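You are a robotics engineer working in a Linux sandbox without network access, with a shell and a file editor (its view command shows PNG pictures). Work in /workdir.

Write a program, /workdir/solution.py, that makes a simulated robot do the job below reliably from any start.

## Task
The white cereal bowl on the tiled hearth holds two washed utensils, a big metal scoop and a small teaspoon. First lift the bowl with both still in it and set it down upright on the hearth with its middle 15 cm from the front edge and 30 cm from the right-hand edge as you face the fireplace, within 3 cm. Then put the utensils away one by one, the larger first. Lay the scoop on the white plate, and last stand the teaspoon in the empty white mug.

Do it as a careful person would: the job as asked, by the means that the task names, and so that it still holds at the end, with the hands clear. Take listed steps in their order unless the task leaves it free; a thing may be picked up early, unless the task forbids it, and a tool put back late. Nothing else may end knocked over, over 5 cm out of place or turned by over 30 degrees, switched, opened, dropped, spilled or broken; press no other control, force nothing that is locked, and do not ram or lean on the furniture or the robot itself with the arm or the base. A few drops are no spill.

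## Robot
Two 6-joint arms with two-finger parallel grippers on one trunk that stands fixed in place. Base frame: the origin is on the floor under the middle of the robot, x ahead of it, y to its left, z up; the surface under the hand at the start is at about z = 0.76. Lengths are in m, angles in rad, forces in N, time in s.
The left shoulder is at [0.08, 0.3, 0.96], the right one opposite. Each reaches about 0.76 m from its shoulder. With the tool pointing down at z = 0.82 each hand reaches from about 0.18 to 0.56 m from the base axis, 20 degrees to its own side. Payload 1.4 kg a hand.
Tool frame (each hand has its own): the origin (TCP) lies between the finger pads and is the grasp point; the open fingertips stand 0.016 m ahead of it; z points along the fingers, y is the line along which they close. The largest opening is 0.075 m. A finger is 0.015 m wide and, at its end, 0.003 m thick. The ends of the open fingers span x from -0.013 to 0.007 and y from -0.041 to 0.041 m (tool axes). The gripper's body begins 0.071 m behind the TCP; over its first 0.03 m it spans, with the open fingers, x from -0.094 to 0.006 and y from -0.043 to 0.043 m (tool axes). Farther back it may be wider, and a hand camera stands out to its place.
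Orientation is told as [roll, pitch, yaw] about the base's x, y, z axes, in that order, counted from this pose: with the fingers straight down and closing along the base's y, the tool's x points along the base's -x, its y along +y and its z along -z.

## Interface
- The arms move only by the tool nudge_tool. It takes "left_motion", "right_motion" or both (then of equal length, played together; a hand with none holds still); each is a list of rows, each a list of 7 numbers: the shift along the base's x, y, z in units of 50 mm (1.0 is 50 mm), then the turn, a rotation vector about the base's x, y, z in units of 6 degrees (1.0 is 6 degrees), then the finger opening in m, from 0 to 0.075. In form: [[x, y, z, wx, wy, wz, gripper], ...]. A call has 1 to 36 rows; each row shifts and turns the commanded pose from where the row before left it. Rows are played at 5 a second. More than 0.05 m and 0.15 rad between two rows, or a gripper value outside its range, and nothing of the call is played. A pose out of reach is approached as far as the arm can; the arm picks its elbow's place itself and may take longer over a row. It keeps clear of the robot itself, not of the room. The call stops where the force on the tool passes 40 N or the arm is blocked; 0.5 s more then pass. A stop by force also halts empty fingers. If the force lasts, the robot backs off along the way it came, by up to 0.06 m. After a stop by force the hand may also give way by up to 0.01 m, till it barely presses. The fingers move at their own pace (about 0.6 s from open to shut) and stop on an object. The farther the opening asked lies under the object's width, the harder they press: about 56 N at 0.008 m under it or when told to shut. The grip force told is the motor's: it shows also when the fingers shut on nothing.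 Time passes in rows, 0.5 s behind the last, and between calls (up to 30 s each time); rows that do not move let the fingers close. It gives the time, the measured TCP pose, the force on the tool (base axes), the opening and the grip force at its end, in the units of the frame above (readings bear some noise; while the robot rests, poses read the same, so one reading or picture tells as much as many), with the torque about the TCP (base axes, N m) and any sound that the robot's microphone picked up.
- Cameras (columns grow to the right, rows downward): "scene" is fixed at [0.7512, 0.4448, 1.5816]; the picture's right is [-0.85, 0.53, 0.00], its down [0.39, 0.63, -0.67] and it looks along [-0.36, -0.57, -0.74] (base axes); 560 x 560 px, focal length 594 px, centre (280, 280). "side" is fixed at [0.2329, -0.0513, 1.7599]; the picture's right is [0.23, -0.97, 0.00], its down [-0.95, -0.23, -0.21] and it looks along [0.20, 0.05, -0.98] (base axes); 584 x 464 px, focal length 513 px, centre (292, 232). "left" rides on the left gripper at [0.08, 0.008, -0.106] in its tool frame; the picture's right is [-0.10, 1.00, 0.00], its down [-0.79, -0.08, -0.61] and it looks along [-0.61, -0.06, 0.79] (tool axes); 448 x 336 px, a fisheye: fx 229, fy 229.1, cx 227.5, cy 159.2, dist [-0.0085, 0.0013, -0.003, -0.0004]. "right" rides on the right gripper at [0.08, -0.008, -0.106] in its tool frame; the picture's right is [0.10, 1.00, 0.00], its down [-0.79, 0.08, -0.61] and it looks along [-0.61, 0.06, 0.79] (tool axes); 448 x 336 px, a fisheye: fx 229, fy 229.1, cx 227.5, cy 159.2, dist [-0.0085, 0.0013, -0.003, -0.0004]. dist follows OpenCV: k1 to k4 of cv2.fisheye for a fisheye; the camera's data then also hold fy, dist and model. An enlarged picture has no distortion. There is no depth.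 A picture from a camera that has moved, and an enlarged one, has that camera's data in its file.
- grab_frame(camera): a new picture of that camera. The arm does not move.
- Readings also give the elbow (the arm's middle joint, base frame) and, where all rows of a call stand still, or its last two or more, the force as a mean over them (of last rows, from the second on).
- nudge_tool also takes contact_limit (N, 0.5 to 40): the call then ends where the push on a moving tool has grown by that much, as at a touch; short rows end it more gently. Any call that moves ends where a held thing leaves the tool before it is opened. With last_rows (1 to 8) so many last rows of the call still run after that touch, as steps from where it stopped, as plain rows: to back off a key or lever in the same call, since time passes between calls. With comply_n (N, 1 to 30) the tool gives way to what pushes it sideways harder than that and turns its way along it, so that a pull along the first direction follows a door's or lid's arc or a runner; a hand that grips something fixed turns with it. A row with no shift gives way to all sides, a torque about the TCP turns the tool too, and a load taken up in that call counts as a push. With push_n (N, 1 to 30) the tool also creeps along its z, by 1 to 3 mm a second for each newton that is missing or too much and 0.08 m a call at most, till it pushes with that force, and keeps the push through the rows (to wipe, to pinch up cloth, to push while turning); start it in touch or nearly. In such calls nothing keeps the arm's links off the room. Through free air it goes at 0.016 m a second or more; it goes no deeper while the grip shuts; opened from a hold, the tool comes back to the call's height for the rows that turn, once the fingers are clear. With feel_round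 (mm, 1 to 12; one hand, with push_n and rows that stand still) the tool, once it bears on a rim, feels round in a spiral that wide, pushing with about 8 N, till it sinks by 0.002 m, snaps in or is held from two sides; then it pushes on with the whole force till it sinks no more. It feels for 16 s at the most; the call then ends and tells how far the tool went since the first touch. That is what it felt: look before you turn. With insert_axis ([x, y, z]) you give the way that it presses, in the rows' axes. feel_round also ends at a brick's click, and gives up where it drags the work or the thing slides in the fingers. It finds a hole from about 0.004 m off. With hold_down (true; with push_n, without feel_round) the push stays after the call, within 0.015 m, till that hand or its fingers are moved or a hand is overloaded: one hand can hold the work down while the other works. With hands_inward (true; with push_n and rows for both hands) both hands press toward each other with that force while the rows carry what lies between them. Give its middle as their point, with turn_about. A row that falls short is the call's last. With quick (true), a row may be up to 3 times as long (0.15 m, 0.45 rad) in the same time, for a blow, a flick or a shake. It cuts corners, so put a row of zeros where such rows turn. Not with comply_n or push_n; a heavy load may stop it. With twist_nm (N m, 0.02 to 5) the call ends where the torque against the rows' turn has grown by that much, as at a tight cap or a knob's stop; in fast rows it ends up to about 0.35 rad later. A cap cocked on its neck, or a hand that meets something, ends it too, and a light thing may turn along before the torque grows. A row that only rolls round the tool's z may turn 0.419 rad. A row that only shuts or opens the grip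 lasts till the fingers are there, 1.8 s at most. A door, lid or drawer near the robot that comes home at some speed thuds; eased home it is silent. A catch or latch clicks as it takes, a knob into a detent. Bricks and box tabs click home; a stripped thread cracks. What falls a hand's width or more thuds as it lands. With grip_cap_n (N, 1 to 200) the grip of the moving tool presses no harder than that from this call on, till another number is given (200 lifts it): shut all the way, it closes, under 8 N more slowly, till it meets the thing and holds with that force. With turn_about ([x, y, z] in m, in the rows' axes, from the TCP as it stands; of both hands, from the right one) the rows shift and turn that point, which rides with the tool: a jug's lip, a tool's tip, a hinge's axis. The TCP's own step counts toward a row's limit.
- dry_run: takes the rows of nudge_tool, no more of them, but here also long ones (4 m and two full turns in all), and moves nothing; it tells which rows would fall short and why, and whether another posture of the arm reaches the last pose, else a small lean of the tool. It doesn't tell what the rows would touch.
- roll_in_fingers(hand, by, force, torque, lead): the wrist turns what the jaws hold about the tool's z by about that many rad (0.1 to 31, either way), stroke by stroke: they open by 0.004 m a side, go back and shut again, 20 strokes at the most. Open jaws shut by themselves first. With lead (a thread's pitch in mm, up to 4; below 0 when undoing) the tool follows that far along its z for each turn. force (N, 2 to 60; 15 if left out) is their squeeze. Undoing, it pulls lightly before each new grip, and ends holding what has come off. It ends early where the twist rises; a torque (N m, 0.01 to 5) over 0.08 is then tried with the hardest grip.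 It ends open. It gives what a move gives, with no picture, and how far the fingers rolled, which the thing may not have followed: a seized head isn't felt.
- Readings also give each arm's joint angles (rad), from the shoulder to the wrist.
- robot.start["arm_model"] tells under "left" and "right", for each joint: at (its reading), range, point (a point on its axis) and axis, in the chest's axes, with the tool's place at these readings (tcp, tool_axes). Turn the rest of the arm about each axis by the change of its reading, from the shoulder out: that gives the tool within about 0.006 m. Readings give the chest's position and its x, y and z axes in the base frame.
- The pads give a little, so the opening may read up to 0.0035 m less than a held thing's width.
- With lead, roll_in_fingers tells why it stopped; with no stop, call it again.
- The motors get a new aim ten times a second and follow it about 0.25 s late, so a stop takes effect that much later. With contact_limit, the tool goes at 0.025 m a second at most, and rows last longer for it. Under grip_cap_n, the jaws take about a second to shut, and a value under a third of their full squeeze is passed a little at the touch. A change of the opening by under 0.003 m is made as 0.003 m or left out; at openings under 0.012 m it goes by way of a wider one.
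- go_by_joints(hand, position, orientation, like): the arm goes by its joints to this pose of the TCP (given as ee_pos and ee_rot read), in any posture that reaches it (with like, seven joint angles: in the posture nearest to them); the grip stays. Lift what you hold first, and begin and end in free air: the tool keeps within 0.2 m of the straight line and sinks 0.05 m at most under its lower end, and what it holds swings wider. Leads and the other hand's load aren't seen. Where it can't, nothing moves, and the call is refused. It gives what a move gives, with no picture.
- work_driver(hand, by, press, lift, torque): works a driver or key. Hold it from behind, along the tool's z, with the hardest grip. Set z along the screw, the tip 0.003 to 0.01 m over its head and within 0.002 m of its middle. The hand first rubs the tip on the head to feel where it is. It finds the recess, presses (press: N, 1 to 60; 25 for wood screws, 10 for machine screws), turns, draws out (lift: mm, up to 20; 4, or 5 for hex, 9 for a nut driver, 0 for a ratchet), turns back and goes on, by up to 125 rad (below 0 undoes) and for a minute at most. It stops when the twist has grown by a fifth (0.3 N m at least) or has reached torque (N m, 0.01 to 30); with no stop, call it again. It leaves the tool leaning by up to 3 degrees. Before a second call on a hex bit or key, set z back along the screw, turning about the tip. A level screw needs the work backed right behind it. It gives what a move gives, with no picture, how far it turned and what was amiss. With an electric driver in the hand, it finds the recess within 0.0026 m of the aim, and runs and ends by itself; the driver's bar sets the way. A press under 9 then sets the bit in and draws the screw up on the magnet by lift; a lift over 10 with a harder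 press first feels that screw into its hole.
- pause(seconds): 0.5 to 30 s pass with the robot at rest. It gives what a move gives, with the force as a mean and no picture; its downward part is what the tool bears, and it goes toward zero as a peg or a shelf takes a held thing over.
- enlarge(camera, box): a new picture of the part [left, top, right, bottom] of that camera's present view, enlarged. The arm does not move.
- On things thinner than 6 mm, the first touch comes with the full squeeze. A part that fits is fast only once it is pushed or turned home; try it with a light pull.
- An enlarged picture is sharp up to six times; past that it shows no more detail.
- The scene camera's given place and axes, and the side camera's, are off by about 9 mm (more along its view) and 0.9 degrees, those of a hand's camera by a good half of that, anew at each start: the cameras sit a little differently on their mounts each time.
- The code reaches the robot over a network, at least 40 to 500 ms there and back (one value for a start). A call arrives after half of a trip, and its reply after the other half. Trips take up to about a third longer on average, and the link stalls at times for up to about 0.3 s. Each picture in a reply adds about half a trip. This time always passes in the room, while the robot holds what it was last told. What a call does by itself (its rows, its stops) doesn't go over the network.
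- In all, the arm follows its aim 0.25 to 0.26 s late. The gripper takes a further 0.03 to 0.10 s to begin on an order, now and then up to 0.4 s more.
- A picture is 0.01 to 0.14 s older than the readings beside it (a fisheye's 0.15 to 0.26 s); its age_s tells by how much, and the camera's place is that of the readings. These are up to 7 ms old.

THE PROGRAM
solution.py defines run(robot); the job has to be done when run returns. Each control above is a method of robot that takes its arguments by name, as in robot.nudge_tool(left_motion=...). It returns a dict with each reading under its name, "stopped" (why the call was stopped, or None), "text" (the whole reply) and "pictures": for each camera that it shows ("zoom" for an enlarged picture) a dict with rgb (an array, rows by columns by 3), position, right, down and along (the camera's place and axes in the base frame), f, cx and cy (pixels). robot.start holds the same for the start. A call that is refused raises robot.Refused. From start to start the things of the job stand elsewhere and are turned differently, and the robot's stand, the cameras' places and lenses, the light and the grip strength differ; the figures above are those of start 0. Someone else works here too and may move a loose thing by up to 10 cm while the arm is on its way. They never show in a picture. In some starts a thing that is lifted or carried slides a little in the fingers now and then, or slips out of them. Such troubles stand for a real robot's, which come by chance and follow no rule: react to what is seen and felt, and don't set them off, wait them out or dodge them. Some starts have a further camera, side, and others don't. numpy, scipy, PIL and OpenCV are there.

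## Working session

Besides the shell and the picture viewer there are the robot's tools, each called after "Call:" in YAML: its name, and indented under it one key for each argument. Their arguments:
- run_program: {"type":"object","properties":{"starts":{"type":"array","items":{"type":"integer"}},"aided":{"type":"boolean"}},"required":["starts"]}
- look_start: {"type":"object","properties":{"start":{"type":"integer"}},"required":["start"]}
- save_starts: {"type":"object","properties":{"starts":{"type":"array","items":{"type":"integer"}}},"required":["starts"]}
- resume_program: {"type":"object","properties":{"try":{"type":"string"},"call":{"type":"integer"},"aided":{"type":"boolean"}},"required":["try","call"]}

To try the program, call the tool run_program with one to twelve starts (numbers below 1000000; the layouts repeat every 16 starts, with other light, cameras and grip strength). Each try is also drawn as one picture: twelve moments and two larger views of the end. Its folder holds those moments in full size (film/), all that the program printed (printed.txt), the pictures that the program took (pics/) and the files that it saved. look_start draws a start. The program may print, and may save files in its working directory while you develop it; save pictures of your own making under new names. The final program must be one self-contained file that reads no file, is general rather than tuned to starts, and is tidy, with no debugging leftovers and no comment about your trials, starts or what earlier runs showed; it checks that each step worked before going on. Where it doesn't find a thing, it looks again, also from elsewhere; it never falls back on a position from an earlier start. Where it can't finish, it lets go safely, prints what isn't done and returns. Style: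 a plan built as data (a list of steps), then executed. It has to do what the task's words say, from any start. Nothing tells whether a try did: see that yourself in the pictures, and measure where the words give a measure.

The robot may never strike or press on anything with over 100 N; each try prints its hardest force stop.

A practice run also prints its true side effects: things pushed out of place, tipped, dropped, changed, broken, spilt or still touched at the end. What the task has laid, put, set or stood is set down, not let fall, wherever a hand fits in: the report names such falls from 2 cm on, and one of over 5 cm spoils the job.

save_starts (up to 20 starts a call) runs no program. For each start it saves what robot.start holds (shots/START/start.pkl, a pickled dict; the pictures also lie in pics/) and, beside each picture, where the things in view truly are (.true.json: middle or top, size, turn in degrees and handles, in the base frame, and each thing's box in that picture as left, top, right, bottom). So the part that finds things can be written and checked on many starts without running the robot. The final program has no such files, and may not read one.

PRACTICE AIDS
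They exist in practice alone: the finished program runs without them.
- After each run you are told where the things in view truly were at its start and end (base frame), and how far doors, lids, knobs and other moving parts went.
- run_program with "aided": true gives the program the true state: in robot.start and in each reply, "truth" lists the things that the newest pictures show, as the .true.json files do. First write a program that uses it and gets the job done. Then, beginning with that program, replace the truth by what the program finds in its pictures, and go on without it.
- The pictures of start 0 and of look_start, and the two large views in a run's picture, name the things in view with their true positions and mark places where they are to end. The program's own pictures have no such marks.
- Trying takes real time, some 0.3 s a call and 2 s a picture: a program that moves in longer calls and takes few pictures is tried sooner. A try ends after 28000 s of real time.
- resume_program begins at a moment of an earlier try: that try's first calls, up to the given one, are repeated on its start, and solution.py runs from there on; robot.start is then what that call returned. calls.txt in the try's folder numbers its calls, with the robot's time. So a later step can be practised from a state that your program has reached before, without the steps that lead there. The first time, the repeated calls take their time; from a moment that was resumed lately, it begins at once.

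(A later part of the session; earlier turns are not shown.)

```bash
cd /workdir && cat src/j_find.py src/i_sight.py
```

```text
# ----------------------------------------------------------------------------- finding things by their outlines

TILE_RED = 0.3  # the tiles are redder than this, crockery and steel are not
CROCKERY, UTENSILS, BYSTANDERS = ("plate", "bowl", "mug"), ("scoop", "spoon"), ("shaker", "glass")
FOOT = {"plate": 0.085, "bowl": 0.06, "mug": 0.035, "glass": 0.035, "shaker": 0.02}  # radius kept free of others
SLIDING, SPINNING, LOOSE = np.array([(1, 1, 0, 0, 0, 0), (1, 1, 0, 0, 0, 1), (1, 1, 1, 1, 1, 1)])


@dataclass
class Sighting:
    at: np.ndarray
    score: float
    seen: float  # how much of the outline is in sight, summed over the views
    agrees: float  # how much of that lies on edges
    second: float  # how much of the outline the second-best view bears out

    def beats(self, score, agrees):
        return self.score > score and self.agrees > agrees


def depths(view, things):
    """Distance of the nearest of these things behind every fourth pixel."""
    table = np.full(view.size[::-1] // 4 + 1, 9, np.float32)
    for name, at in things.items():
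        points = carry(at, SHAPES[name].surface)
        pixels = view.pixels(points)
        inside = view.inside(pixels, 0)
        columns, rows = (pixels[inside] / 4).astype(int).T
        np.minimum.at(table, (rows, columns), np.linalg.norm(points[inside] - view.place, axis=1))
    return cv2.morphologyEx(table, cv2.MORPH_OPEN, np.ones((3, 3), np.uint8))


def depth_at(view, table, pixels):
    columns, rows = np.moveaxis((np.clip(pixels, 0, view.size - 1) / 4).astype(int), -1, 0)
    return table[rows, columns]


def outline_in(view, name, poses, every=1):
    """Points, pixels, normals in the picture and seen lengths of a thing's outline, for a stack of poses."""
    points, ways, lengths = SHAPES[name].contour(carry(inverse(poses), view.place[None])[:, 0], every)
    points = carry(poses, points)
    return points, *view.outline(points, ways @ np.swapaxes(poses[:, :3, :3], 1, 2)), lengths


def unexplained_edges(view, things, depth):
    """Pixels and normals of a view's edges, but for those of the tiles' joints and of these things."""
    pixels, normals = view.edges()
    here, ahead = (carry(inverse(view.tiles), onto_level(view.place, view.rays(part), LEVEL))[:, :2]
                   for part in (pixels, pixels + normals[:, ::-1] * [1, -1]))
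    pixel_size = np.linalg.norm(ahead - here, axis=1, keepdims=True)
    on_joint = (np.abs(wrapped(here, TILE)) < GROUT / 2 + 0.0012 + 1.5 * pixel_size) & (np.abs(unit(ahead - here)) < 0.3)
    explained = on_joint.any(1) & (depth_at(view, depth, pixels) > 5)
    for name, at in things.items():
        points, own, own_normals, lengths = (part[0] for part in outline_in(view, name, at[None]))
        shows = (lengths > 0) & (np.linalg.norm(points - view.place, axis=1) < depth_at(view, depth, own) + 0.02)
        if shows.any():
            size = view.detail(at[:3, 3])
            distance, nearest = cKDTree(own[shows]).query(pixels, distance_upper_bound=2 + 0.004 * size)
            near = np.flatnonzero(np.isfinite(distance))
            own, own_normals = own[shows][nearest[near]], own_normals[shows][nearest[near]]
            explained[near] |= ((np.abs(np.sum((pixels[near] - own) * own_normals, 1)) < 1 + 0.0012 * size)
                                & (np.abs(np.sum(normals[near] * own_normals, 1)) > 0.93))
    return pixels[~explained], normals[~explained]


class EdgeTable:
    """For any pixel and direction: how far the nearest edge that runs that way is, and how crowded such edges are."""

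    WAYS, SCALE = 12, np.float32([8, 1500])

    def __init__(self, size, pixels, normals):
        self.size, layers = size, []
        for angle in np.arange(self.WAYS) * np.pi / self.WAYS:
            mask = np.zeros(size[::-1], np.uint8)
            columns, rows = pixels[np.abs(normals @ heading(angle)[:2]) > np.cos(16 * DEG)].T
            mask[rows, columns] = 1
            both = cv2.distanceTransform(1 - mask, cv2.DIST_L2, 3), cv2.boxFilter(mask, cv2.CV_32F, (61, 61))
            layers.append(cv2.merge([cv2.convertScaleAbs(part, alpha=k) for part, k in zip(both, self.SCALE.tolist())]))
        self.table = np.concatenate(layers)

    def near(self, pixels, normals):
        way = np.rint(np.arctan2(normals[..., 1], normals[..., 0]) * self.WAYS / np.pi) % self.WAYS
        rows = np.clip(pixels, 0, self.size - 1) + way[..., None] * [0, self.size[1]]
        return np.moveaxis(lookup(self.table, rows) / self.SCALE, -1, 0)


class Matcher:
    """Tells how well one thing, at this or that pose, agrees with a set of views."""

    def __init__(self, name, views, things, veils=()):
        """The thing can show in front of other things, but not in front of those among veils."""
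        self.name, self.shape, self.views = name, SHAPES[name], views
        others = {other: at for other, at in things.items() if other not in (name, "glass")}
        self.depths = [depths(view, others) for view in views]
        self.edges = [EdgeTable(view.size, *unexplained_edges(view, others if name in UTENSILS else {}, depth))
                      for view, depth in zip(views, self.depths)]
        for view, depth in zip(views, self.depths):
            depth[depths(view, {veil: things[veil] for veil in veils}) < 5] = 0

    def redness(self, poses, count=30):
        """In how many views, as a sum of shares, the thing would cover tiles that are in plain sight."""
        points = carry(poses, self.shape.balls[::len(self.shape.balls) // count + 1, :3])
        total = np.zeros(len(poses))
        for view in self.views:
            pixels = view.pixels(points)
            total += np.mean(view.free(pixels) * np.clip((lookup(view.red, pixels) - TILE_RED) / 0.15, 0, 1), -1)
        return total * {"glass": 0, "shaker": 0.3, "spoon": 0.5}.get(self.name, 1)

    def tally(self, poses, slack, every=1):
        """For each view: the share of the outline in sight, the share on edges, and what chance would give."""
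        result = []
        for view, depth, edges in zip(self.views, self.depths, self.edges):
            points, pixels, normals, lengths = outline_in(view, self.name, poses, every)
            far = np.linalg.norm(points - view.place, axis=-1)
            weights = lengths * view.free(pixels) * (far < depth_at(view, depth, pixels) + 0.003) / self.shape.length
            distance, crowding = edges.near(pixels, normals)
            spread = np.hypot(slack * view.focal[0] / far, 0.9)
            hits, chance = np.exp(-0.5 * (distance / spread) ** 2), 1 - np.exp(-2.5 * spread * crowding)
            result.append([np.sum(weights * part, -1) for part in (1, hits, chance)])
        return np.moveaxis(np.array(result), 1, 0)

    def score(self, poses, slack, every=1):
        scores = []
        for part in np.array_split(poses, len(poses) // 500 + 1):
            seen, hits, chance = self.tally(part, slack, every).sum(1)
            scores.append(hits - chance - 0.15 * seen - 0.5 * self.redness(part))
        return np.concatenate(scores)

    def judge(self, at):
        tallies = self.tally(at[None], 0.0012)[..., 0]
        seen, hits, chance = tallies.sum(1)
        return Sighting(at, self.score(at[None], 0.0012)[0], seen, (hits - chance) / max(seen - chance, 0.05),
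                        np.sort(np.r_[0, tallies[1] - tallies[2]])[-2])

    def best(self, poses, freedom, doubt=lambda poses: 0, keep=96):
        """Improve the most promising of these poses, ever more exactly and ever fewer of them."""
        rng = np.random.default_rng(0)
        middle = pose(np.eye(3), self.shape.middle)
        extent = np.ptp(self.shape.surface, axis=0) / 2
        scale = np.r_[1, 1, 1, 1.3 / np.sqrt(np.sum(extent ** 2) - extent ** 2)] * freedom
        marks = self.shape.middle + np.diag(extent)[:1 + 2 * (self.name in UTENSILS)] * freedom[5]

        def varied(poses, steps):
            return poses @ nudged(middle, steps * scale) @ inverse(middle)

        def value(poses, slack, pieces):
            return self.score(poses, slack, len(self.shape.outline) // pieces + 1) - doubt(poses)

        def distinct(poses, values, count, apart):
            poses = poses[np.argsort(-values)[:count * 30]]
            places = np.c_[carry(poses, marks).reshape(len(poses), -1), poses[:, :3, 3]]
            alike = cKDTree(places).query_pairs(apart, output_type="ndarray")
            return np.delete(poses, alike[:, 1], 0)[:count]

        values = self.score(poses, 0.003, len(self.shape.outline) // 50 + 1)
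        for stride, slack in ((0.005, 0.003), (0.004, 0.0025), (0.003, 0.002), (0.002, 0.0015)):
            poses, keep = distinct(poses, values, keep, 2.5 * stride), max(keep // 2, 3)
            for _ in range(4 if freedom[3] else 2):
                steps = rng.normal(size=(len(poses), 24, 6)) * stride * rng.uniform(0.2, 1.2, (len(poses), 24, 1))
                tries = varied(poses[:, None], steps * (np.arange(24) > 0)[:, None])
                values = value(tries.reshape(-1, 4, 4), slack, 60).reshape(len(poses), -1)
                poses, values = tries[np.arange(len(poses)), values.argmax(1)], values.max(1)
        found = []
        for at in distinct(poses, values, 3, 0.005):
            for slack in (0.002, 0.001):
                step, top = climb(lambda steps: value(varied(at, steps), slack, 200), np.zeros(6), [slack] * 6,
                                  rounds=6 if freedom[3] else 3, crowd=64)
                at = varied(at, step)
            found.append((top, at))
        return self.judge(max(found, key=lambda pair: pair[0])[1])


def lying_poses(name, things, middle, radius, seed, count=6000):
    """Random poses in which a utensil could lie, with its middle within radius."""
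    rng = np.random.default_rng(seed)
    shape = SHAPES[name]
    places = middle + heading(rng.uniform(0, 2 * np.pi, count)) * radius * np.sqrt(rng.uniform(size=(count, 1)))
    kind = rng.uniform(size=count)
    roll = np.where(kind < 0.25, rng.uniform(0, 2 * np.pi, count), rng.normal(0, 0.3, count) + np.pi * (kind > 0.8))
    spin, roll = turn(rng.uniform(0, 2 * np.pi, (count, 1)) * UP), turn(roll[:, None] * [1, 0, 0])
    cover = shape.balls[::len(shape.balls) // 24 + 1, :3]
    best = pose(spin, places + UP)
    for pitch in np.array([0, 5, -5, 11, -11, 18, -18, 26, -26, 35, -35, 45, -45]) * DEG:
        poses = pose(spin @ turn(np.array([0, pitch, 0])) @ roll, places)
        points = carry(poses, cover - shape.middle)
        poses[:, 2, 3] += np.max(ground(points, things, 0.01) - points[..., 2], -1) + rng.normal(0, 0.002, count)
        best = np.where(poses[:, 2:3, 3:] < best[:, 2:3, 3:], poses, best)
    return best @ pose(np.eye(3), -shape.middle)


def unrest(name, things):
    """A measure of how far a utensil floats over what is under it, sinks into it or stands on its edge."""
    def doubt(poses):
        points = carry(poses, SHAPES[name].balls[:, :3])
        floats = np.min(points[..., 2] - ground(points, things, 0.012), -1) - 0.008
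        sinks = np.max(ground(points, things) - points[..., 2], -1) - 0.008
        return 12 * np.maximum(np.maximum(floats, sinks), 0) + 0.6 * np.maximum(np.abs(poses[:, 2, 1]) - 0.6, 0)
    return doubt


def find_standing(name, views, things, middle, half):
    """The best place on the hearth for a piece of crockery or the glass, within half of middle."""
    matcher = Matcher(name, views, things)
    spin = np.arctan2(*things[name][1::-1, 0]) if name in things else 0
    poses = pose(turn(spin * UP), level_grid(middle, half, 0.007, LEVEL).reshape(-1, 3))
    crowding = np.zeros(len(poses))
    for other, at in things.items():
        if other != name and other not in UTENSILS:
            crowding += 9 * (np.linalg.norm(poses[:, :2, 3] - at[:2, 3], axis=1) < FOOT[name] + FOOT[other])
    unlikely = crowding + matcher.redness(poses, 8)
    sighting = matcher.best(poses[unlikely < unlikely.min() + 0.8], SLIDING, keep=16 if half > 0.03 else 3)
    if name == "mug" and half > 0.03:
        spins = turn(np.arange(0, 360, 8)[:, None] * DEG * UP)
        sighting = matcher.best(pose(spins, sighting.at[:3, 3]), SPINNING, keep=4)
    return sighting


def find_lying(name, views, things, middle, radius, veils=()):
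    """The best resting pose for a utensil within radius of middle, unless it plainly lies as it did."""
    matcher, poses = Matcher(name, views, things, veils), []
    if name in things:
        steps = np.random.default_rng(0).normal(size=(2000, 6)) * [0.005, 0.005, 0.005, 0.06, 0.06, 0.06]
        sighting = matcher.best(nudged(things[name], steps), LOOSE, unrest(name, things), keep=12)
        if sighting.beats(0.3, 0.68):
            return sighting
        poses = [sighting.at[None]]
    poses += [lying_poses(name, things, middle, radius, seed) for seed in range(int(200 * radius))]
    return matcher.best(np.concatenate(poses), LOOSE, unrest(name, things))


def find_held(name, views, things, tool, held):
    """The best pose for a thing in the fingers, which may have swung or slid from held (in the tool frame)."""
    rng = np.random.default_rng(0)
    count, loose = (20000, 1) if name in UTENSILS else (2000, 0.35)
    steps = rng.normal(size=(count, 6)) * [0.005, 0.003, 0.005, 0.12 * loose, 0.3 * loose, 0.15 * loose]
    own = rng.normal(size=(count, 6)) * {"spoon": (0.006, 0, 0, 1.2, 0, 0), "scoop": (0.006, 0, 0, 0.25, 0, 0)}.get(name, 0)
    expected = tool @ held
    poses = tool @ nudged(np.eye(4), steps) @ held @ nudged(np.eye(4), own)
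    poses[0] = expected
    pinch = carry(inverse(held), np.zeros((1, 3))) * ((1, 0, 0) if name in UTENSILS else 1)

    def doubt(poses):
        slid = np.linalg.norm(carry(poses, pinch) - carry(expected, pinch), axis=-1)[:, 0]
        swung = np.linalg.norm(poses[:, :3, 0] - expected[:3, 0], axis=1)
        off_pads = SHAPES[name].distance(np.eye(4), (inverse(poses) @ tool)[:, :3, 3]) - 0.017
        return (8 * np.maximum(slid - 0.003, 0) + 40 * np.maximum(off_pads, 0) + 0.12 * swung
                + 0.02 * sizes(step_between(expected, poses))[:, 1])

    sighting = Matcher(name, views, things).best(poses, LOOSE, doubt, keep=64 if name in UTENSILS else 8)
    return replace(sighting, score=sighting.score - doubt(sighting.at[None])[0])


def find_in_mug(views, things):
    """The best pose for the teaspoon with its tip on the mug's bottom."""
    rng = np.random.default_rng(0)
    count, mug = 20000, things["mug"][:3, 3]
    tips = mug + 0.009 * UP + heading(rng.uniform(0, 2 * np.pi, count)) * rng.uniform(0, 0.032, (count, 1))
    rims = mug + 0.095 * UP + heading(rng.uniform(0, 2 * np.pi, count)) * 0.033
    down = unit(tips - rims)
    across = unit(np.cross(down, heading(rng.uniform(0, 2 * np.pi, count))))
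    poses = pose(np.stack([down, across, np.cross(down, across)], -1), tips - 0.07 * down)

    def doubt(poses):
        tips = carry(poses, np.array([[0.07, 0, 0]]))[:, 0] - mug
        return 12 * (np.maximum(np.hypot(tips[:, 0], tips[:, 1]) - 0.036, 0) + np.maximum(np.abs(tips[:, 2] - 0.009) - 0.006, 0))

    return Matcher("spoon", views, things).best(poses, LOOSE, doubt, keep=32)


def place_on_things(view, things):
    """The pose, near the view's own, from which the crockery's outlines best fit the picture; None if none does."""
    matchers = [Matcher(name, [view], things) for name in CROCKERY if name in things]
    spread = np.repeat([0.003, 0.012], 3)

    def score(steps, slack):
        moves = view.pose @ inverse(nudged(view.pose, steps))
        fit = sum(matcher.score(moves @ things[matcher.name], slack, 2) for matcher in matchers)
        return fit - 0.006 * np.sum((steps / spread) ** 2, 1)

    step = np.zeros(6)
    for slack in (0.003, 0.0015, 0.001):
        step, top = climb(lambda steps: score(steps, slack), step, spread * slack / 0.003)
    return nudged(view.pose, step) if top > 0.08 else None

# ----------------------------------------------------------------------------- cameras on the tiles

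def same_tiles(tiles, other):
    """The frame on the joints of tiles that lies nearest to other."""
    relative = inverse(tiles) @ other
    quarters = np.round(np.arctan2(relative[1, 0], relative[0, 0]) / (np.pi / 2))
    return tiles @ pose(turn(quarters * np.pi / 2 * UP), np.round(relative[:3, 3] / TILE) * TILE)


class Sight:
    """Takes pictures and finds each camera's true pose from the joints between the tiles."""

    def __init__(self, robot, arms):
        self.robot, self.arms = robot, arms
        self.fixed, self.tiles, self.latest = {}, None, {}

    def anchor(self, pictures):
        """Lay out the tiles where the fixed cameras, on the mean, see them. False if none of them does."""
        found = {}
        for name in pictures.keys() - self.arms.keys():
            view = View(pictures[name])
            tiles = guess_tiles(view, np.array([0.55, 0, LEVEL]))
            at, count, _ = fit_to_tiles(view, tiles, view.told, (0.02, 0.03))
            if count > 50:
                found[name] = tiles, at
        if not found:
            return False
        first = found[min(found)][0]
        self.tiles = nudged(first, np.mean([step_between(first, same_tiles(t, first)) for t, _ in found.values()], 0))
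        self.fixed = {name: same_tiles(self.tiles, t) @ inverse(t) @ at for name, (t, at) in sorted(found.items())}
        return True

    def fresh_pictures(self):
        names = self.robot.start["pictures"].keys() - self.arms.keys()
        return {name: self.robot.grab_frame(camera=name)["pictures"][name] for name in names}

    def _place_hand(self, view, arm):
        """Find a hand's camera on the tiles and teach the arm; where that fails, go by the arm."""
        expected, doubt = arm.camera, arm.doubt()
        spread = (0.004 + 0.25 * doubt, 0.012 + doubt + 0.01 * bool(arm.load))
        starts = [expected]
        if doubt > 0.012:
            pivot = carry(expected, 0.13 * UP[None])[0]
            starts += list(search_tiles(view, self.tiles, expected, pivot, min(2.5 * doubt, 8.4 * DEG)))
        fits = [fit_to_tiles(view, self.tiles, start, spread) for start in starts]
        fits = [fit for fit in fits if fit[1] >= (30 if doubt > 0.012 else 20)
                and np.all(np.abs(step_between(expected, fit[0])) < 3 * np.repeat(spread, 3))]
        view.placed = bool(fits)
        if fits:
            at, _, information = max(fits, key=lambda fit: fit[1])
            arm.learn(at, information)
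        view.pose = at if fits else arm.camera

    def mask(self, view):
        """Mark what the arms hide; for a hand's camera, its own hand is where that picture was taken."""
        balls = []
        for side, arm in self.arms.items():
            if side == view.camera:
                own = arm.balls(view.pose @ inverse(arm.mount) @ arm.fingers, arm.width) + [0, 0, 0, 0.001]
                balls.append(own[np.linalg.norm(own[:, :3] - view.place, axis=1) > own[:, 3] + 0.03])
            else:
                balls.append(arm.balls(arm.tool, arm.width) + [0, 0, 0, 0.004])
        offsets, radii = np.concatenate(balls)[:, :3] - view.place, np.concatenate(balls)[:, 3]
        cosines = np.sqrt(np.maximum(1 - radii ** 2 / np.sum(offsets ** 2, 1), 0))
        rays = view.rays(np.stack(np.meshgrid(*(np.arange(0, n, 4.0) + 1.5 for n in view.size)), -1))
        covered = (rays @ unit(offsets).T > cosines).any(-1)
        view.hidden = cv2.resize(covered.astype(np.float32), None, fx=4, fy=4)[:view.size[1], :view.size[0]]
        view.tiles = self.tiles
        return view

    def view(self, camera, picture=None):
        view = View(picture or self.robot.grab_frame(camera=camera)["pictures"][camera], camera)
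        if camera in self.fixed:
            view.pose, self.latest[camera] = self.fixed[camera], view
        else:
            self._place_hand(view, self.arms[camera])
        return self.mask(view)

    def overview(self):
        return [self.view(camera) for camera in self.fixed]

    def close_ups(self, middle, radius):
        """Sharper pictures of a ball-shaped part of the room, from the fixed cameras that have it in view."""
        views = []
        for camera, whole in self.latest.items():
            pixel = whole.pixels(middle)
            if whole.inside(pixel, -10):
                half = np.clip(radius * whole.detail(middle), whole.size[0] / 12, whole.size.min() / 2 - 1)
                pixel = np.clip(pixel, half, whole.size - half)
                box = [int(value) for value in np.r_[pixel - half, pixel + half]]
                view = View(self.robot.enlarge(camera=camera, box=box)["pictures"]["zoom"], camera)
                view.pose = whole.pose @ inverse(whole.told) @ view.told
                views.append(self.mask(view))
        return views
```

```bash
cd /workdir && cat src/a_geom.py src/c_shapes.py dbg.py
```

```text
import contextlib
import copy
from dataclasses import dataclass, replace
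from typing import Callable

import cv2
import numpy as np
from scipy import ndimage
from scipy.optimize import least_squares
from scipy.spatial import cKDTree
from scipy.spatial.transform import Rotation

# ----------------------------------------------------------------------------- geometry

UP = np.array([0.0, 0.0, 1.0])
DEG = np.pi / 180


def unit(v):
    v = np.asarray(v, float)
    return v / (np.linalg.norm(v, axis=-1, keepdims=True) + 1e-12)


def heading(angle):
    """Level unit vectors for the given angles."""
    angle = np.asarray(angle, float)
    return np.stack([np.cos(angle), np.sin(angle), 0 * angle], -1)


def turn(vector):
    """Rotation matrices of rotation vectors."""
    vector = np.asarray(vector, float)
    return Rotation.from_rotvec(vector.reshape(-1, 3)).as_matrix().reshape(vector.shape + (3,))


def turn_vector(matrix):
    return Rotation.from_matrix(matrix.reshape(-1, 3, 3)).as_rotvec().reshape(matrix.shape[:-1])


def pose(rotation, place):
    """4 x 4 transforms from rotations and places."""
    rotation, place = np.asarray(rotation, float), np.asarray(place, float)
    out = np.zeros(np.broadcast_shapes(rotation.shape[:-2], place.shape[:-1]) + (4, 4))
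    out[..., :3, :3], out[..., :3, 3], out[..., 3, 3] = rotation, place, 1
    return out


def inverse(t):
    back = np.swapaxes(t[..., :3, :3], -1, -2)
    return pose(back, -np.einsum("...ij,...j->...i", back, t[..., :3, 3]))


def carry(t, points):
    """Points (n x 3) under one transform or a stack of them."""
    return points @ np.swapaxes(t[..., :3, :3], -1, -2) + t[..., None, :3, 3]


def shifted(t, shift):
    return pose(t[..., :3, :3], t[..., :3, 3] + shift)


def nudged(t, step):
    """t shifted by step[:3] and turned about its own origin by step[3:], in the room's axes."""
    return pose(turn(step[..., 3:]) @ t[..., :3, :3], t[..., :3, 3] + step[..., :3])


def step_between(a, b):
    """The step for which nudged(a, step) is b."""
    swing = b[..., :3, :3] @ np.swapaxes(a[..., :3, :3], -1, -2)
    return np.concatenate([b[..., :3, 3] - a[..., :3, 3], turn_vector(swing)], -1)


def combinations(*choices):
    """All ways to pick one value from each list, one to a row."""
    return np.stack([g.ravel() for g in np.meshgrid(*choices, indexing="ij")], -1).astype(float)


def wrapped(value, period=2 * np.pi):
    return (value + period / 2) % period - period / 2


def peak_offsets(profiles, step):
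    """Place (from the middle) and height of the highest peak in each row."""
    rows = np.arange(len(profiles))
    best = profiles[:, 1:-1].argmax(1) + 1
    before, top, after = (profiles[rows, best + k] for k in (-1, 0, 1))
    fine = np.clip(0.5 * (before - after) / np.minimum(before - 2 * top + after, -1e-9), -0.5, 0.5)
    return (best + fine - (profiles.shape[1] - 1) / 2) * step, top


def lookup(image, pixels):
    """Bilinear samples of an image at pixels (... x 2)."""
    flat = pixels.reshape(-1, 2).astype(np.float32)
    count = len(flat)
    flat = np.pad(flat, ((0, -count % 1024 if count else 1024), (0, 0))).reshape(-1, 1024, 2)
    values = cv2.remap(image, flat, None, cv2.INTER_LINEAR, borderMode=cv2.BORDER_REPLICATE)
    values = values.reshape((-1,) + image.shape[2:])[:count]
    return values.reshape(pixels.shape[:-1] + image.shape[2:])


# ----------------------------------------------------------------------------- pictures

class View:
    """A picture with its lens and its camera's pose (x right, y down, z along the view)."""

    def __init__(self, picture, camera=None):
        self.camera, self.placed = camera, True
        self.rgb = np.asarray(picture["rgb"], np.uint8)
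        axes = np.array([picture["right"], picture["down"], picture["along"]], float).T
        self.told = pose(Rotation.from_matrix(axes).as_matrix(), picture["position"])
        self.pose = self.told
        self.focal = np.array([picture["f"], picture.get("fy", picture["f"])], float)
        self.centre = np.array([picture["cx"], picture["cy"]], float) - 0.5
        self.fisheye = picture.get("dist") if picture.get("model") == "fisheye" else None
        self.size = np.array(self.rgb.shape[1::-1])
        log = np.log(cv2.GaussianBlur(np.float32(self.rgb), (0, 0), 0.6) + 10)
        self.light, self.red = log[..., 1].copy(), log[..., 0] - log[..., 1]
        self.hidden = np.zeros(self.red.shape, np.float32)
        self.tiles, self._edges = None, None

    @property
    def place(self):
        return self.pose[:3, 3]

    def pixels(self, points, at=None):
        """Where points of the room show in the picture."""
        at = self.pose if at is None else at
        local = (points - at[:3, 3]) @ at[:3, :3]
        if self.fisheye is None:
            return self.centre + self.focal * local[..., :2] / np.maximum(local[..., 2:], 1e-4)
        aside = np.linalg.norm(local[..., :2], axis=-1, keepdims=True) + 1e-12
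        angle = np.minimum(np.arctan2(aside, local[..., 2:]), 1.4)
        bent = angle * np.polyval(np.r_[self.fisheye[::-1], 1], angle ** 2)
        return self.centre + self.focal * bent * local[..., :2] / aside

    def rays(self, pixels):
        """Directions in the room in which pixels look."""
        flat = (pixels - self.centre) / self.focal
        if self.fisheye is not None:
            bent = np.linalg.norm(flat, axis=-1, keepdims=True) + 1e-12
            angle = bent
            for _ in range(4):
                angle = bent / np.polyval(np.r_[self.fisheye[::-1], 1], angle ** 2)
            flat = flat / bent * np.tan(np.minimum(angle, 1.5))
        return unit(np.concatenate([flat, np.ones_like(flat[..., :1])], -1)) @ self.pose[:3, :3].T

    def inside(self, pixels, margin=2):
        ok = np.all((pixels >= margin) & (pixels <= self.size - 1 - margin), -1)
        if self.fisheye is not None:
            ok &= np.linalg.norm((pixels - self.centre) / self.focal, axis=-1) < 0.98
        return ok

    def shows(self, points):
        return self.inside(self.pixels(points))

    def sample(self, image, points):
        return lookup(image, self.pixels(points))

    def free(self, pixels):
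        """Whether pixels lie in the picture and off the robot."""
        return self.inside(pixels) & (lookup(self.hidden, pixels) < 0.5)

    def detail(self, point):
        """Pixels per metre at a point."""
        return self.focal[0] / np.linalg.norm(point - self.place)

    def slopes(self, blur):
        """Gradients of brightness and redness, scaled so that a step reads as its height."""
        both = cv2.GaussianBlur(np.dstack([self.light, self.red]), (0, 0), blur)
        gain = np.hypot(blur, 1.0) * 2.5 / 8
        return np.dstack([cv2.Sobel(both, -1, 1 - k, k, scale=gain) for k in (0, 1)])

    def edges(self):
        """Pixels of the edges that aren't the robot's, and their normals."""
        if self._edges is None:
            light = cv2.GaussianBlur(np.float32(self.rgb[..., 1]), (0, 0), 2)[..., None]
            slopes = self.slopes(1) * (light + 10) / (light + 30)
            heights = np.hypot(slopes[..., :2], slopes[..., 2:])
            slopes = np.where(heights[..., 1:] > heights[..., :1], slopes[..., 1::2], slopes[..., ::2])
            least = 1000 * max(0.03, 1.8 * np.median(heights.max(-1)))
            x, y = (np.int16(1000 * slopes[..., k]) for k in (0, 1))
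            found = cv2.Canny(x, y, least, 2.2 * least, L2gradient=True) > 0
            self._edges = np.argwhere(found)[:, ::-1], unit(slopes[found])
        pixels, normals = self._edges
        free = self.hidden[pixels[:, 1], pixels[:, 0]] < 0.5
        return pixels[free], normals[free]

    def outline(self, points, tangents):
        """Pixels of points on curves, and the curves' normals in the picture."""
        pixels = self.pixels(points)
        way = unit(self.pixels(points + 1e-3 * tangents) - pixels)
        return pixels, way[..., ::-1] * [1, -1]


def climb(score, start, spread, rounds=6, crowd=120, seed=0):
    """Maximise score (a function of a stack of vectors) by sampling ever closer round the best ones."""
    rng = np.random.default_rng(seed)
    best, shape = np.array(start, float), np.diag(np.square(spread))
    middle, top = best, -np.inf
    for _ in range(rounds):
        tries = np.r_[[best, middle], middle + rng.normal(size=(crowd, len(best))) @ np.linalg.cholesky(shape).T]
        values = score(tries)
        elite = tries[np.argsort(-values)[:crowd // 8]]
        best, top = elite[0], values.max()
        shape = 0.8 * (elite - middle).T @ (elite - middle) / len(elite) + 0.12 * shape
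        middle = elite.mean(0)
    return best, top


def onto_level(origin, directions, height):
    """Where rays meet a level plane."""
    reach = (height - origin[..., 2:]) / np.minimum(directions[..., 2:], -1e-3)
    return origin + directions * reach


def level_grid(middle, half, cell, height):
    """A square raster of points on a level plane; rows go along x, columns along y."""
    steps = np.arange(-half, half + cell / 2, cell)
    x, y = np.meshgrid(middle[0] + steps, middle[1] + steps, indexing="ij")
    return np.stack([x, y, np.full_like(x, height)], -1)


# ----------------------------------------------------------------------------- shapes of the things

def resampled(corners, spacing):
    """Evenly spaced points on a polyline."""
    corners = np.asarray(corners, float)
    run = np.r_[0, np.cumsum(np.linalg.norm(np.diff(corners, axis=0), axis=1))]
    stops = np.linspace(0, run[-1], max(2, int(run[-1] / spacing) + 1))
    return np.stack([np.interp(stops, run, column) for column in corners.T], -1)


def revolved(profile):
    """Points on the surface that a profile (radius, height) sweeps about z."""
    rings = [r * heading(np.linspace(0, 2 * np.pi, int(r * 3000) + 2)) + h * UP
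             for r, h in resampled(profile, 0.002)]
    return np.concatenate(rings)


def table_values(table, cells):
    """Entries of a 3-d table at the nearest cells; 1 outside it."""
    flat = cells.reshape(-1, 3).T
    return ndimage.map_coordinates(table, flat, order=0, cval=1.0).reshape(cells.shape[:-1])


def ring(radius, height):
    return radius * heading(np.linspace(0, 2 * np.pi, 90)) + height * UP


def strand(line, radii=0.0, facing=(0, 0, 0), outward=0.0, least=-0.05):
    """Pieces of an outline: a sharp edge along a line, or both sides of a row of balls with these radii.

    A piece shows only on the side it faces (in the thing's axes, plus outward from its z axis), by at least least.
    Columns: middle (3), direction (3), radius, its growth, side, facing (3), least, length.
    """
    radii = np.broadcast_to(radii, len(line))
    run = np.r_[0, np.cumsum(np.linalg.norm(np.diff(np.c_[line, radii], axis=0), axis=1))]
    rows = resampled(np.c_[line, radii], min(0.003, run[-1] / 12))
    middles, steps = (rows[1:] + rows[:-1]) / 2, np.diff(rows, axis=0)
    lengths = np.linalg.norm(steps[:, :3], axis=1)
    faces = np.add(facing, outward * unit(middles[:, :3] * [1, 1, 0]))
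    return np.concatenate([np.c_[middles[:, :3], unit(steps[:, :3]), middles[:, 3], steps[:, 3] / lengths,
                                 0 * lengths + side, faces, 0 * lengths + least, np.linalg.norm(steps, axis=1)]
                           for side in ((1, -1) if radii.any() else (1,))])


def lathe(profile, axis=UP):
    """Outline of a surface of revolution, given as (radius, place along the axis)."""
    radius, along = ndimage.gaussian_filter1d(resampled(profile, 0.002), 2, axis=0, mode="nearest").T
    slope = np.gradient(radius, along)
    pieces = strand(along[:, None] * axis, radius)
    slope = np.interp(pieces[:, :3] @ axis, along, slope)
    pieces[:, :3] += (pieces[:, 6] * slope)[:, None] * axis
    pieces[:, 6], pieces[:, 7] = pieces[:, 6] * np.hypot(1, slope), slope / np.hypot(1, slope)
    return pieces


class Shape:
    """A surface in its own frame, with its outline, a table of distances to it and a coarse cover of balls."""

    CELL, RANGE = 0.002, 0.07

    def __init__(self, surface, outline, thickness, spacing):
        self.surface, self.outline = surface, np.concatenate(outline)
        self.length = self.outline[:, -1].sum()
        self.middle = (surface.min(0) + surface.max(0)) / 2
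        self.reach = np.linalg.norm(surface - self.middle, axis=1).max()
        self.low = surface.min(0) - self.RANGE
        empty = np.ones(((surface.max(0) + self.RANGE - self.low) / self.CELL).astype(int) + 2, bool)
        empty[tuple(np.rint((surface - self.low) / self.CELL).astype(int).T)] = False
        self.table = (ndimage.distance_transform_edt(empty) * self.CELL - thickness / 2).astype(np.float32)
        _, picks = np.unique(np.floor(surface / spacing), axis=0, return_index=True)
        self.balls = np.c_[surface[picks], np.full(len(picks), thickness / 2)]

    def distance(self, at, points):
        return table_values(self.table, ((points - at[:3, 3]) @ at[:3, :3] - self.low) / self.CELL)

    def contour(self, eyes, every):
        """Points, directions and seen lengths of the outline's pieces, from eyes in the thing's frame."""
        pieces = np.split(self.outline[::every], [3, 6, 7, 8, 9, 12, 13], 1)
        middle, way, radius, growth, side, facing, least, length = pieces
        far = np.linalg.norm(middle - eyes[:, None], axis=-1, keepdims=True)
        sight = (middle - eyes[:, None]) / far
        cosine = np.sum(sight * way, -1, keepdims=True)
        sine = np.sqrt(np.maximum(1 - cosine ** 2, 1e-6))
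        lengthwise = (way - cosine * sight) / sine
        back = -radius / far
        along = (-growth - back * cosine) / sine
        rest = 1 - back ** 2 - along ** 2
        normal = back * sight + along * lengthwise + side * np.sqrt(np.abs(rest)) * np.cross(sight, lengthwise)
        shows = (rest > 0) & (np.sum(facing * np.where(radius > 0, normal, -sight), -1, keepdims=True) > least)
        return middle + radius * normal, np.cross(sight, normal), (every * length * sine * shows)[..., 0]


# Crockery: the origin is under the middle, the profile runs through the middle of the wall.
BOWL_PROFILE = [(0, 0.007), (0.033, 0.007), (0.045, 0.015), (0.056, 0.026), (0.064, 0.04), (0.07, 0.054),
                (0.073, 0.066)]
PLATE_PROFILE = [(0, 0.007), (0.064, 0.007), (0.08, 0.012), (0.098, 0.018)]
MUG_PROFILE = [(0, 0.006), (0.037, 0.006), (0.0375, 0.093)]
GLASS_PROFILE = [(0, 0.002), (0.034, 0.002), (0.039, 0.091)]
SHAKER_PROFILE = [(0, 0.002), (0.019, 0.002), (0.016, 0.055), (0.014, 0.08), (0, 0.086)]
MUG_HANDLE = [(0.038, 0, 0.078), (0.058, 0, 0.081), (0.071, 0, 0.067), (0.071, 0, 0.046), (0.057, 0, 0.029),
              (0.038, 0, 0.024)]

# Scoop: the origin is where the handle meets the back plate, x runs along the handle, z to the open side.
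SCOOP_SECTIONS = np.array(  # x, half width, height of the edge, height of the keel
    [(0, 0.0353, 0.012, -0.018), (-0.03, 0.0372, 0.015, -0.016), (-0.06, 0.0375, 0.0163, -0.0145),
     (-0.08, 0.0372, 0.0155, -0.013), (-0.1, 0.0353, 0.012, -0.012), (-0.113, 0.032, 0.007, -0.010),
     (-0.123, 0.0245, 0.002, -0.008), (-0.13, 0.013, -0.003, -0.007), (-0.133, 0, -0.006, -0.006)])
SCOOP_HANDLE = np.array([(0, 0.008), (0.018, 0.007), (0.04, 0.008), (0.06, 0.0095), (0.074, 0.0097),
                         (0.082, 0.0075), (0.087, 0)])  # x, radius

# Teaspoon: the origin is its middle, x runs toward the hollow's tip, z to the hollow's open side.
SPOON_SECTIONS = np.array(  # x, half width, height
    [(-0.07, 0.001, 0.003), (-0.066, 0.0042, 0.003), (-0.055, 0.0042, 0.0025), (-0.03, 0.0031, 0.004),
     (0, 0.0021, 0.0058), (0.016, 0.0015, 0.005), (0.025, 0.003, 0.0026), (0.033, 0.011, 0.0015),
     (0.044, 0.0143, 0.0005), (0.056, 0.0121, 0.0006), (0.0665, 0.007, 0.0008), (0.07, 0, 0.0015)])


def scoop_surface():
    arc = np.linspace(0, np.pi, 60)
    parts = [revolved(SCOOP_HANDLE[:, ::-1])[:, [2, 0, 1]]]
    for x, width, edge, keel in resampled(SCOOP_SECTIONS, 0.002):
        parts.append(np.c_[0 * arc + x, width * np.cos(arc), edge + (keel - edge) * np.sin(arc) ** 0.8])
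    back = parts[1]
    return np.concatenate(parts + [back[0] * UP + (back - back[0] * UP) * k for k in np.linspace(0, 1, 16)])


def spoon_surface():
    across = np.linspace(-1, 1, 15)
    return np.concatenate([np.c_[0 * across + x, width * across,
                                 height - max(0, width - 0.005) * 0.7 * (1 - across ** 2)]
                           for x, width, height in resampled(SPOON_SECTIONS, 0.002)])


def scoop_outline():
    x, width, edge, keel = SCOOP_SECTIONS.T
    arc = np.linspace(0, np.pi, 30)
    back = np.c_[0 * arc, width[0] * np.cos(arc), edge[0] + (keel - edge)[0] * np.sin(arc) ** 0.8]
    return [strand(np.c_[x, side * width, edge], facing=(0, side, 1), least=-1) for side in (1, -1)] + [
        strand(back[[0, -1]]), strand(back, facing=(1, 0, -1), least=-0.65),
        strand(np.c_[x, 0 * x, keel + width][:4], width[:4], -UP), lathe(SCOOP_HANDLE[:, ::-1], np.eye(3)[0])]


def spoon_outline():
    x, width, height = SPOON_SECTIONS[6:].T
    keel = height - np.maximum(width - 0.005, 0) * 0.7 + 0.001
    return [strand(SPOON_SECTIONS * [1, side, 1]) for side in (1, -1)] + [
        strand(np.c_[x, 0 * x, keel], 0.001, -UP, least=0.85)]


SHAPES = {
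    "bowl": Shape(np.r_[revolved(BOWL_PROFILE), revolved([(0.032, 0.002), (0.032, 0.007)])],
                  [strand(ring(*BOWL_PROFILE[-1]), 0.002, UP, least=-0.1), lathe(np.add(BOWL_PROFILE[2:], (0.002, -0.001)))],
                  0.004, 0.022),
    "plate": Shape(revolved(PLATE_PROFILE), [strand(ring(*PLATE_PROFILE[-1]), 0.002, outward=1)], 0.004, 0.03),
    "mug": Shape(np.concatenate([revolved(MUG_PROFILE)] + [resampled(MUG_HANDLE, 0.002) + (0, y, 0)
                                                           for y in (-0.005, 0, 0.005)]),
                 [strand(ring(0.038, 0.094), 0.002), lathe([(0.0383, 0.005), (0.04, 0.093)]),
                  strand(ring(0.0373, 0.002), outward=1), strand(np.array(MUG_HANDLE), 0.0065)], 0.005, 0.02),
    "glass": Shape(revolved(GLASS_PROFILE), [strand(ring(*GLASS_PROFILE[-1])), strand(ring(*GLASS_PROFILE[1])),
                                             lathe(GLASS_PROFILE[1:])], 0.004, 0.02),
    "shaker": Shape(revolved(SHAKER_PROFILE),
                    [lathe([(0.0178, 0.004), (0.0162, 0.051)]), strand(ring(0.0178, 0.004), outward=1),
                     strand(ring(0.016, 0.068), outward=1), strand(ring(0.0158, 0.08))], 0.004, 0.012),
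    "scoop": Shape(scoop_surface(), scoop_outline(), 0.002, 0.014),
    "spoon": Shape(spoon_surface(), spoon_outline(), 0.002, 0.008),
}
# ---- development logging only
import pickle, time as _time, traceback as _tb, functools as _ft
_NAMES=dict(bowl='cereal bowl',scoop='popcorn scoop',spoon='teaspoon',mug='mug',plate='side plate',glass='tumbler',shaker='salt shaker')
_MOST_PICS=170
class _Cap(Exception): pass
class Tap:
    def __init__(s,robot):
        s.r=robot; s.start=robot.start; s.truth={}; s.log=[]; s.views={}; s.alive=[]; s.n=0; s.pics=0; s.f=open('log.txt','w'); s.last=robot.start; s._t(robot.start); s.Refused=robot.Refused; s.depth=0
    def _t(s,r):
        for t in r.get('truth') or []: s.truth[t['name']]=t
    def __getattr__(s,name):
        def call(**k):
            if s.pics>_MOST_PICS: raise _Cap('picture cap')
            r=getattr(s.r,name)(**k); s.n+=1; s._t(r); s.pics+=len(r.get('pictures') or {})
            if 'left_ee_pos' in r: s.last=r
            if r.get('stopped'): s.say('STOP',r['stopped'])
            snd=[l for l in r.get('text','').split('\n') if 'sound' in l.lower() or 'heard' in l.lower()]
            if snd: s.say('SOUND',snd)
            return r
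        return call
    def say(s,*a):
        with np.printoptions(precision=3,suppress=True,linewidth=200): print(f"[{s.n} t={s.last.get('time',0):.0f}]"+' '*s.depth,*a,file=s.f,flush=True)
    def ids(s,views):
        out=[]
        for v in views:
            if not hasattr(v,'_id'):
                v._id=len(s.views); s.views[v._id]=dict(rgb=cv2.imencode('.png',v.rgb.astype(np.uint8))[1],focal=v.focal,centre=v.centre,fisheye=v.fisheye,camera=v.camera,n=s.n,truth=dict(s.truth))
            s.views[v._id].update(pose=v.pose,hidden=np.packbits(v.hidden>0.5),placed=v.placed); out.append(v._id)
        return out
    def keep(s,tag,views,**k):
        s.log.append(dict(tag=tag,n=s.n,truth=dict(s.truth),views=s.ids(views),**k)); return len(s.log)-1
    def close(s): pickle.dump(dict(log=s.log,views=s.views),open('log.pkl','wb'))
    def world(s):
        t=s.truth.get('hearth front strip'); w=getattr(s,'worker',None)
        if t is None or w is None or w.sight.tiles is None: return None
        a=np.radians(t['yaw']+90); u=np.array([np.cos(a),np.sin(a)]); v=np.array([-u[1],u[0]]); o=np.array(t['top'][:2])-0.145*u-0.95*v
        G=pose(turn(a*UP),[o[0],o[1],0.76])@pose(np.eye(3),[0.1125,0.1055,0])
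        return same_tiles(w.sight.tiles,G)@inverse(G)
    def err(s,name,at):
        W=s.world(); t=s.truth.get(_NAMES[name])
        if W is None or t is None or 'centre' not in t: return ''
        c=carry(W,np.array([t['centre']]))[0]; m=carry(at,SHAPES[name].middle[None])[0]
        yaw=wrapped(np.arctan2(at[1,0],at[0,0])-np.arctan2(W[1,0],W[0,0])-t['yaw']*DEG)/DEG
        return 'ERR(%.0f %.0f %.0f)'%tuple((m-c)*1000)+(f' yaw{yaw:.0f}' if name in ('scoop','spoon','mug') else '')
_T=None; _NO_SIDE=False
def _brief(at):
    return '(%.3f %.3f %.3f'%tuple(at[:3,3])+' hd%.0f dip%.0f up%.2f)'%(np.arctan2(at[1,0],at[0,0])/DEG,-np.arcsin(at[2,0])/DEG,at[2,2])
def _finder(fn):
    @_ft.wraps(fn)
    def f(*a):
        t=_time.process_time(); r=fn(*a); t=_time.process_time()-t
        name,rest=(a[0],a[1:]) if isinstance(a[0],str) else ('spoon',a)
        k=_T.keep(fn.__name__,rest[0],name=name,things=dict(rest[1]),args=rest[2:],at=r.at,W=_T.world(),result=(r.score,r.seen,r.agrees),second=r.second)
        _T.say(f'#{k} {fn.__name__} {name} v{_T.ids(rest[0])} sc{r.score:.2f} seen{r.seen:.2f} ag{r.agrees:.2f} 2nd{r.second:.2f}',_brief(r.at),_T.err(name,r.at),f'{t:.0f}s'*(t>3))
        return r
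    return f
find_standing,find_lying,find_held,find_in_mug=map(_finder,(find_standing,find_lying,find_held,find_in_mug))
_fh=find_hearth
def find_hearth(views,tiles):
    h,p=_fh(views,tiles); W=_T.world(); e=''
    if W is not None:
        t=_T.truth['hearth front strip']; a=np.radians(t['yaw']+90); u=np.array([np.cos(a),np.sin(a)]); v=np.array([-u[1],u[0]]); o=np.array(t['top'][:2])-0.145*u-0.95*v
        e=step_between(np.eye(4),inverse(W@pose(turn(a*UP),[o[0],o[1],0.76]))@h)
    k=_T.keep('hearth',views,hearth=h,tiles=tiles,things=dict(_T.worker.room.things),W=W); _T.say(f'#{k} hearth',_brief(h),p,e); return h,p
_pt=place_on_things
def place_on_things(view,things):
    r=_pt(view,things); _T.say('place_on_things',None if r is None else step_between(view.pose,r)); return r
_ph=Sight._place_hand
def _place_hand(self,view,arm):
    e=arm.camera; d=arm.doubt(); _ph(self,view,arm); _T.say('hand view',_T.ids([view]),arm.side,'placed' if view.placed else 'NOT PLACED',f'doubt{d/DEG:.1f}',step_between(e,view.pose)*np.repeat([1000,1/DEG],3))
Sight._place_hand=_place_hand
_play=Arm.play
def _logged_play(self,aims):
    before=self.read; stop=_play(self,aims); r=self.robot.last
    _T.log.append(dict(tag='play',n=_T.n,side=self.side,aims=aims,before=before,read=self.read,tool=self.tool,q=r[self.side+'_joint angles'],force=r[self.side+'_contact_force'],load=dict(self.load),bearing=self.bearing,width=self.width,stop=stop,views=[]))
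    if self.load or stop: _T.say('play',len(aims),'tool',self.tool[:3,3],'F',np.round(r[self.side+'_contact_force'],1),'w%.4f'%self.width,*(('lag',sizes(step_between(self.read,self.aim))) if 'bowl' in self.load else ()))
    return stop
Arm.play=_logged_play
_reach=Arm.reach
def _lreach(self,tool,*a,**k):
    s=_reach(self,tool,*a,**k); _T.say('reach miss',step_between(tool,self.tool)*np.repeat([1000,1/DEG],3),'F',np.round(_T.last[self.side+'_contact_force'],1)); return s
Arm.reach=_lreach
_sf=Arm.set_fingers
def _lsf(self,*o):
    _sf(self,*o); _T.say('fingers',o[-1],'w%.4f'%self.width)
Arm.set_fingers=_lsf
def _show(x):
    if isinstance(x,Errand): return x.thing
    if isinstance(x,Arm): return x.side
    if isinstance(x,Way):
        return f'Way({x.arm.side} cost{x.cost:.2f} grasp{x.grasp[:3,3].round(3)} place{_brief(x.place)})'
    if isinstance(x,(str,bool,int,float)) or x is None: return str(x)
    if isinstance(x,np.ndarray) and x.shape==(4,4): return str(x[:3,3].round(3))
    if isinstance(x,np.ndarray) and x.ndim==1: return str(x.round(3))
    if isinstance(x,list): return str(x)
    if isinstance(x,tuple): return ' '.join(_show(y) for y in x if isinstance(y,float))
    return '.'
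def _trace(cls,name):
    fn=getattr(cls,name)
    def f(self,*a):
        t=_time.process_time(); _T.say('>',name,*map(_show,a)); _T.depth+=1
        if name in ('choose','take','bring','set_down'): _T.keep(name,[],things=dict(self.room.things),hearth=self.room.hearth,clutter=np.float16(self.room.clutter) if name=='choose' else None,arms={s:{k:v for k,v in vars(x).items() if k not in('robot','link')} for s,x in self.arms.items()})
        try: r=fn(self,*a)
        except Trouble as e:
            _T.depth-=1; _T.say('! TROUBLE in',name,e); raise
        _T.depth-=1; t=_time.process_time()-t
        if name in ('choose','take','look_round'): _T.say('<',name,_show(r),f'{t:.0f}s')
        return r
    setattr(cls,name,f)
for _n in ('survey','take_stock','search','peer','choose','take','look_round','bring','set_down','let_go','unburden','run_errand','park'):
    if hasattr(Worker,_n): _trace(Worker,_n)
_route=Watcher.route
def _lroute(self,arm,start,end,load):
    t=_time.process_time(); p,c=_route(self,arm,start,end,load); t=_time.process_time()-t
    _T.say('route',arm.side,end[:3,3],f'cost{c:.2f} top{p[:,2,3].max():.3f}',f'{t:.0f}s'*(t>2)); return p,c
Watcher.route=_lroute
_wi=Worker.__init__
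def _lwi(self,robot): _wi(self,robot); _T.worker=self
Worker.__init__=_lwi
_run=run
def run(robot):
    global _T
    _T=Tap(robot)
    if _NO_SIDE: _T.start=dict(_T.start,pictures={k:v for k,v in _T.start['pictures'].items() if k!='side'})
    try: _run(_T)
    except Exception:
        _T.say(_tb.format_exc()); print(_tb.format_exc()[-700:])
    finally:
        _T.say('END pics',_T.pics,'cpu',_time.process_time(),'MB',__import__('resource').getrusage(0).ru_maxrss//1024); _T.close()
```

```bash
cd /workdir && grep -v "find_standing\|hand view" runs/027_start9/log.txt | cut -c1-190 | sed -n '/choose spoon/,$p' | head -90
```

```text
[92 t=229]  > choose spoon
[92 t=229]  < choose Way(right cost1.26 grasp[-0.045  0.     0.003] place(0.391 0.008 0.838 hd-90 dip76 up0.24)) 0s
[92 t=229]  > take spoon Way(right cost1.26 grasp[-0.045  0.     0.003] place(0.391 0.008 0.838 hd-90 dip76 up0.24))
[92 t=229]   route right [ 0.434 -0.28   0.881] cost0.00 top0.981 
[96 t=242]   #119 find_lying spoon v[51, 52, 50] sc0.92 seen1.50 ag0.89 2nd0.39 (0.397 -0.302 0.823 hd-151 dip-6 up0.98) ERR(-2 0 -2) yaw1 
[98 t=248]   reach miss [-1.239 -0.21  -0.305  0.128  0.197 -0.373] F [-1.1  0.3  1.7]
[101 t=254]   reach miss [-0.616 -0.045  0.042  0.147  0.268  0.146] F [-0.6  0.3  2.8]
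[102 t=258]   fingers 0.0 w0.0021
[103 t=263]   play 19 tool [ 0.438 -0.281  0.856] F [ 0.9 -0.1  1. ] w0.0021
[103 t=263]  < take Way(right cost1.32 grasp[-0.045  0.     0.003] place(0.391 0.008 0.838 hd-90 dip76 up0.24)) 1s
[103 t=263]  > bring spoon right [0.391 0.016 0.882]
[103 t=263]   > look_round spoon right .
[108 t=263]    #127 find_held spoon v[54, 55, 53] sc0.42 seen0.89 ag0.81 2nd0.20 (0.399 -0.303 0.860 hd-149 dip-8 up-0.01) ERR(-4 0 -2) yaw5 
[108 t=263]   < look_round [] 6s
[108 t=263]   route right [0.391 0.017 0.987] cost0.20 top1.010 
[109 t=278]   play 27 tool [0.394 0.013 0.991] F [ 1.4 -1.1  2.6] w0.0021
[109 t=278]   > look_round spoon right .
[110 t=278]    place_on_things None
[114 t=278]    #136 find_held spoon v[59, 60, 58] sc0.24 seen0.67 ag0.62 2nd0.16 (0.392 0.001 0.947 hd-88 dip73 up-0.03) ERR(-4 -3 -4) yaw28 
[114 t=278]   < look_round [] 6s
[114 t=278]  ! TROUBLE in bring the teaspoon can't be put down as it is held
[114 t=278]  > unburden spoon right
[114 t=278]   > bring spoon right
[114 t=278]    > look_round spoon right False
[115 t=278]     place_on_things None
[119 t=278]     #145 find_held spoon v[64, 65, 63] sc0.23 seen0.72 ag0.59 2nd0.16 (0.394 0.002 0.946 hd-86 dip73 up-0.09) ERR(-2 -2 -4) yaw30 
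[119 t=278]    < look_round [] 6s
[119 t=278]   ! TROUBLE in bring the teaspoon can't be put down as it is held
[120 t=300]   play 23 tool [0.395 0.012 0.876] F [-0.8 -0.2  3.3] w0.0021
[120 t=300]   > let_go spoon right
[121 t=302]    fingers 0.03 w0.0303
[122 t=305]  > park right
[122 t=305]   route right [ 0.28 -0.55  0.98] cost0.27 top1.036 
[123 t=311] ! TROUBLE in run_errand the teaspoon can't be put down as it is held
[123 t=311] > take_stock
[127 t=311]  #164 find_lying scoop v[70, 71] sc0.79 seen1.57 ag0.81 2nd0.43 (0.481 0.192 0.788 hd-149 dip-2 up1.00) ERR(1 -2 -3) yaw1 
[129 t=311]  #165 find_lying spoon v[72, 73] sc0.32 seen0.82 ag0.64 2nd0.18 (0.389 0.014 0.829 hd-87 dip65 up-0.11) ERR(-6 -7 -2) yaw14 4s
[129 t=311]  #166 find_in_mug spoon v[72, 73] sc0.34 seen0.83 ag0.68 2nd0.20 (0.390 0.017 0.830 hd-90 dip65 up0.08) ERR(-5 -4 -1) yaw11 
[129 t=311] END pics 74 cpu 96.636361069 MB 275
```

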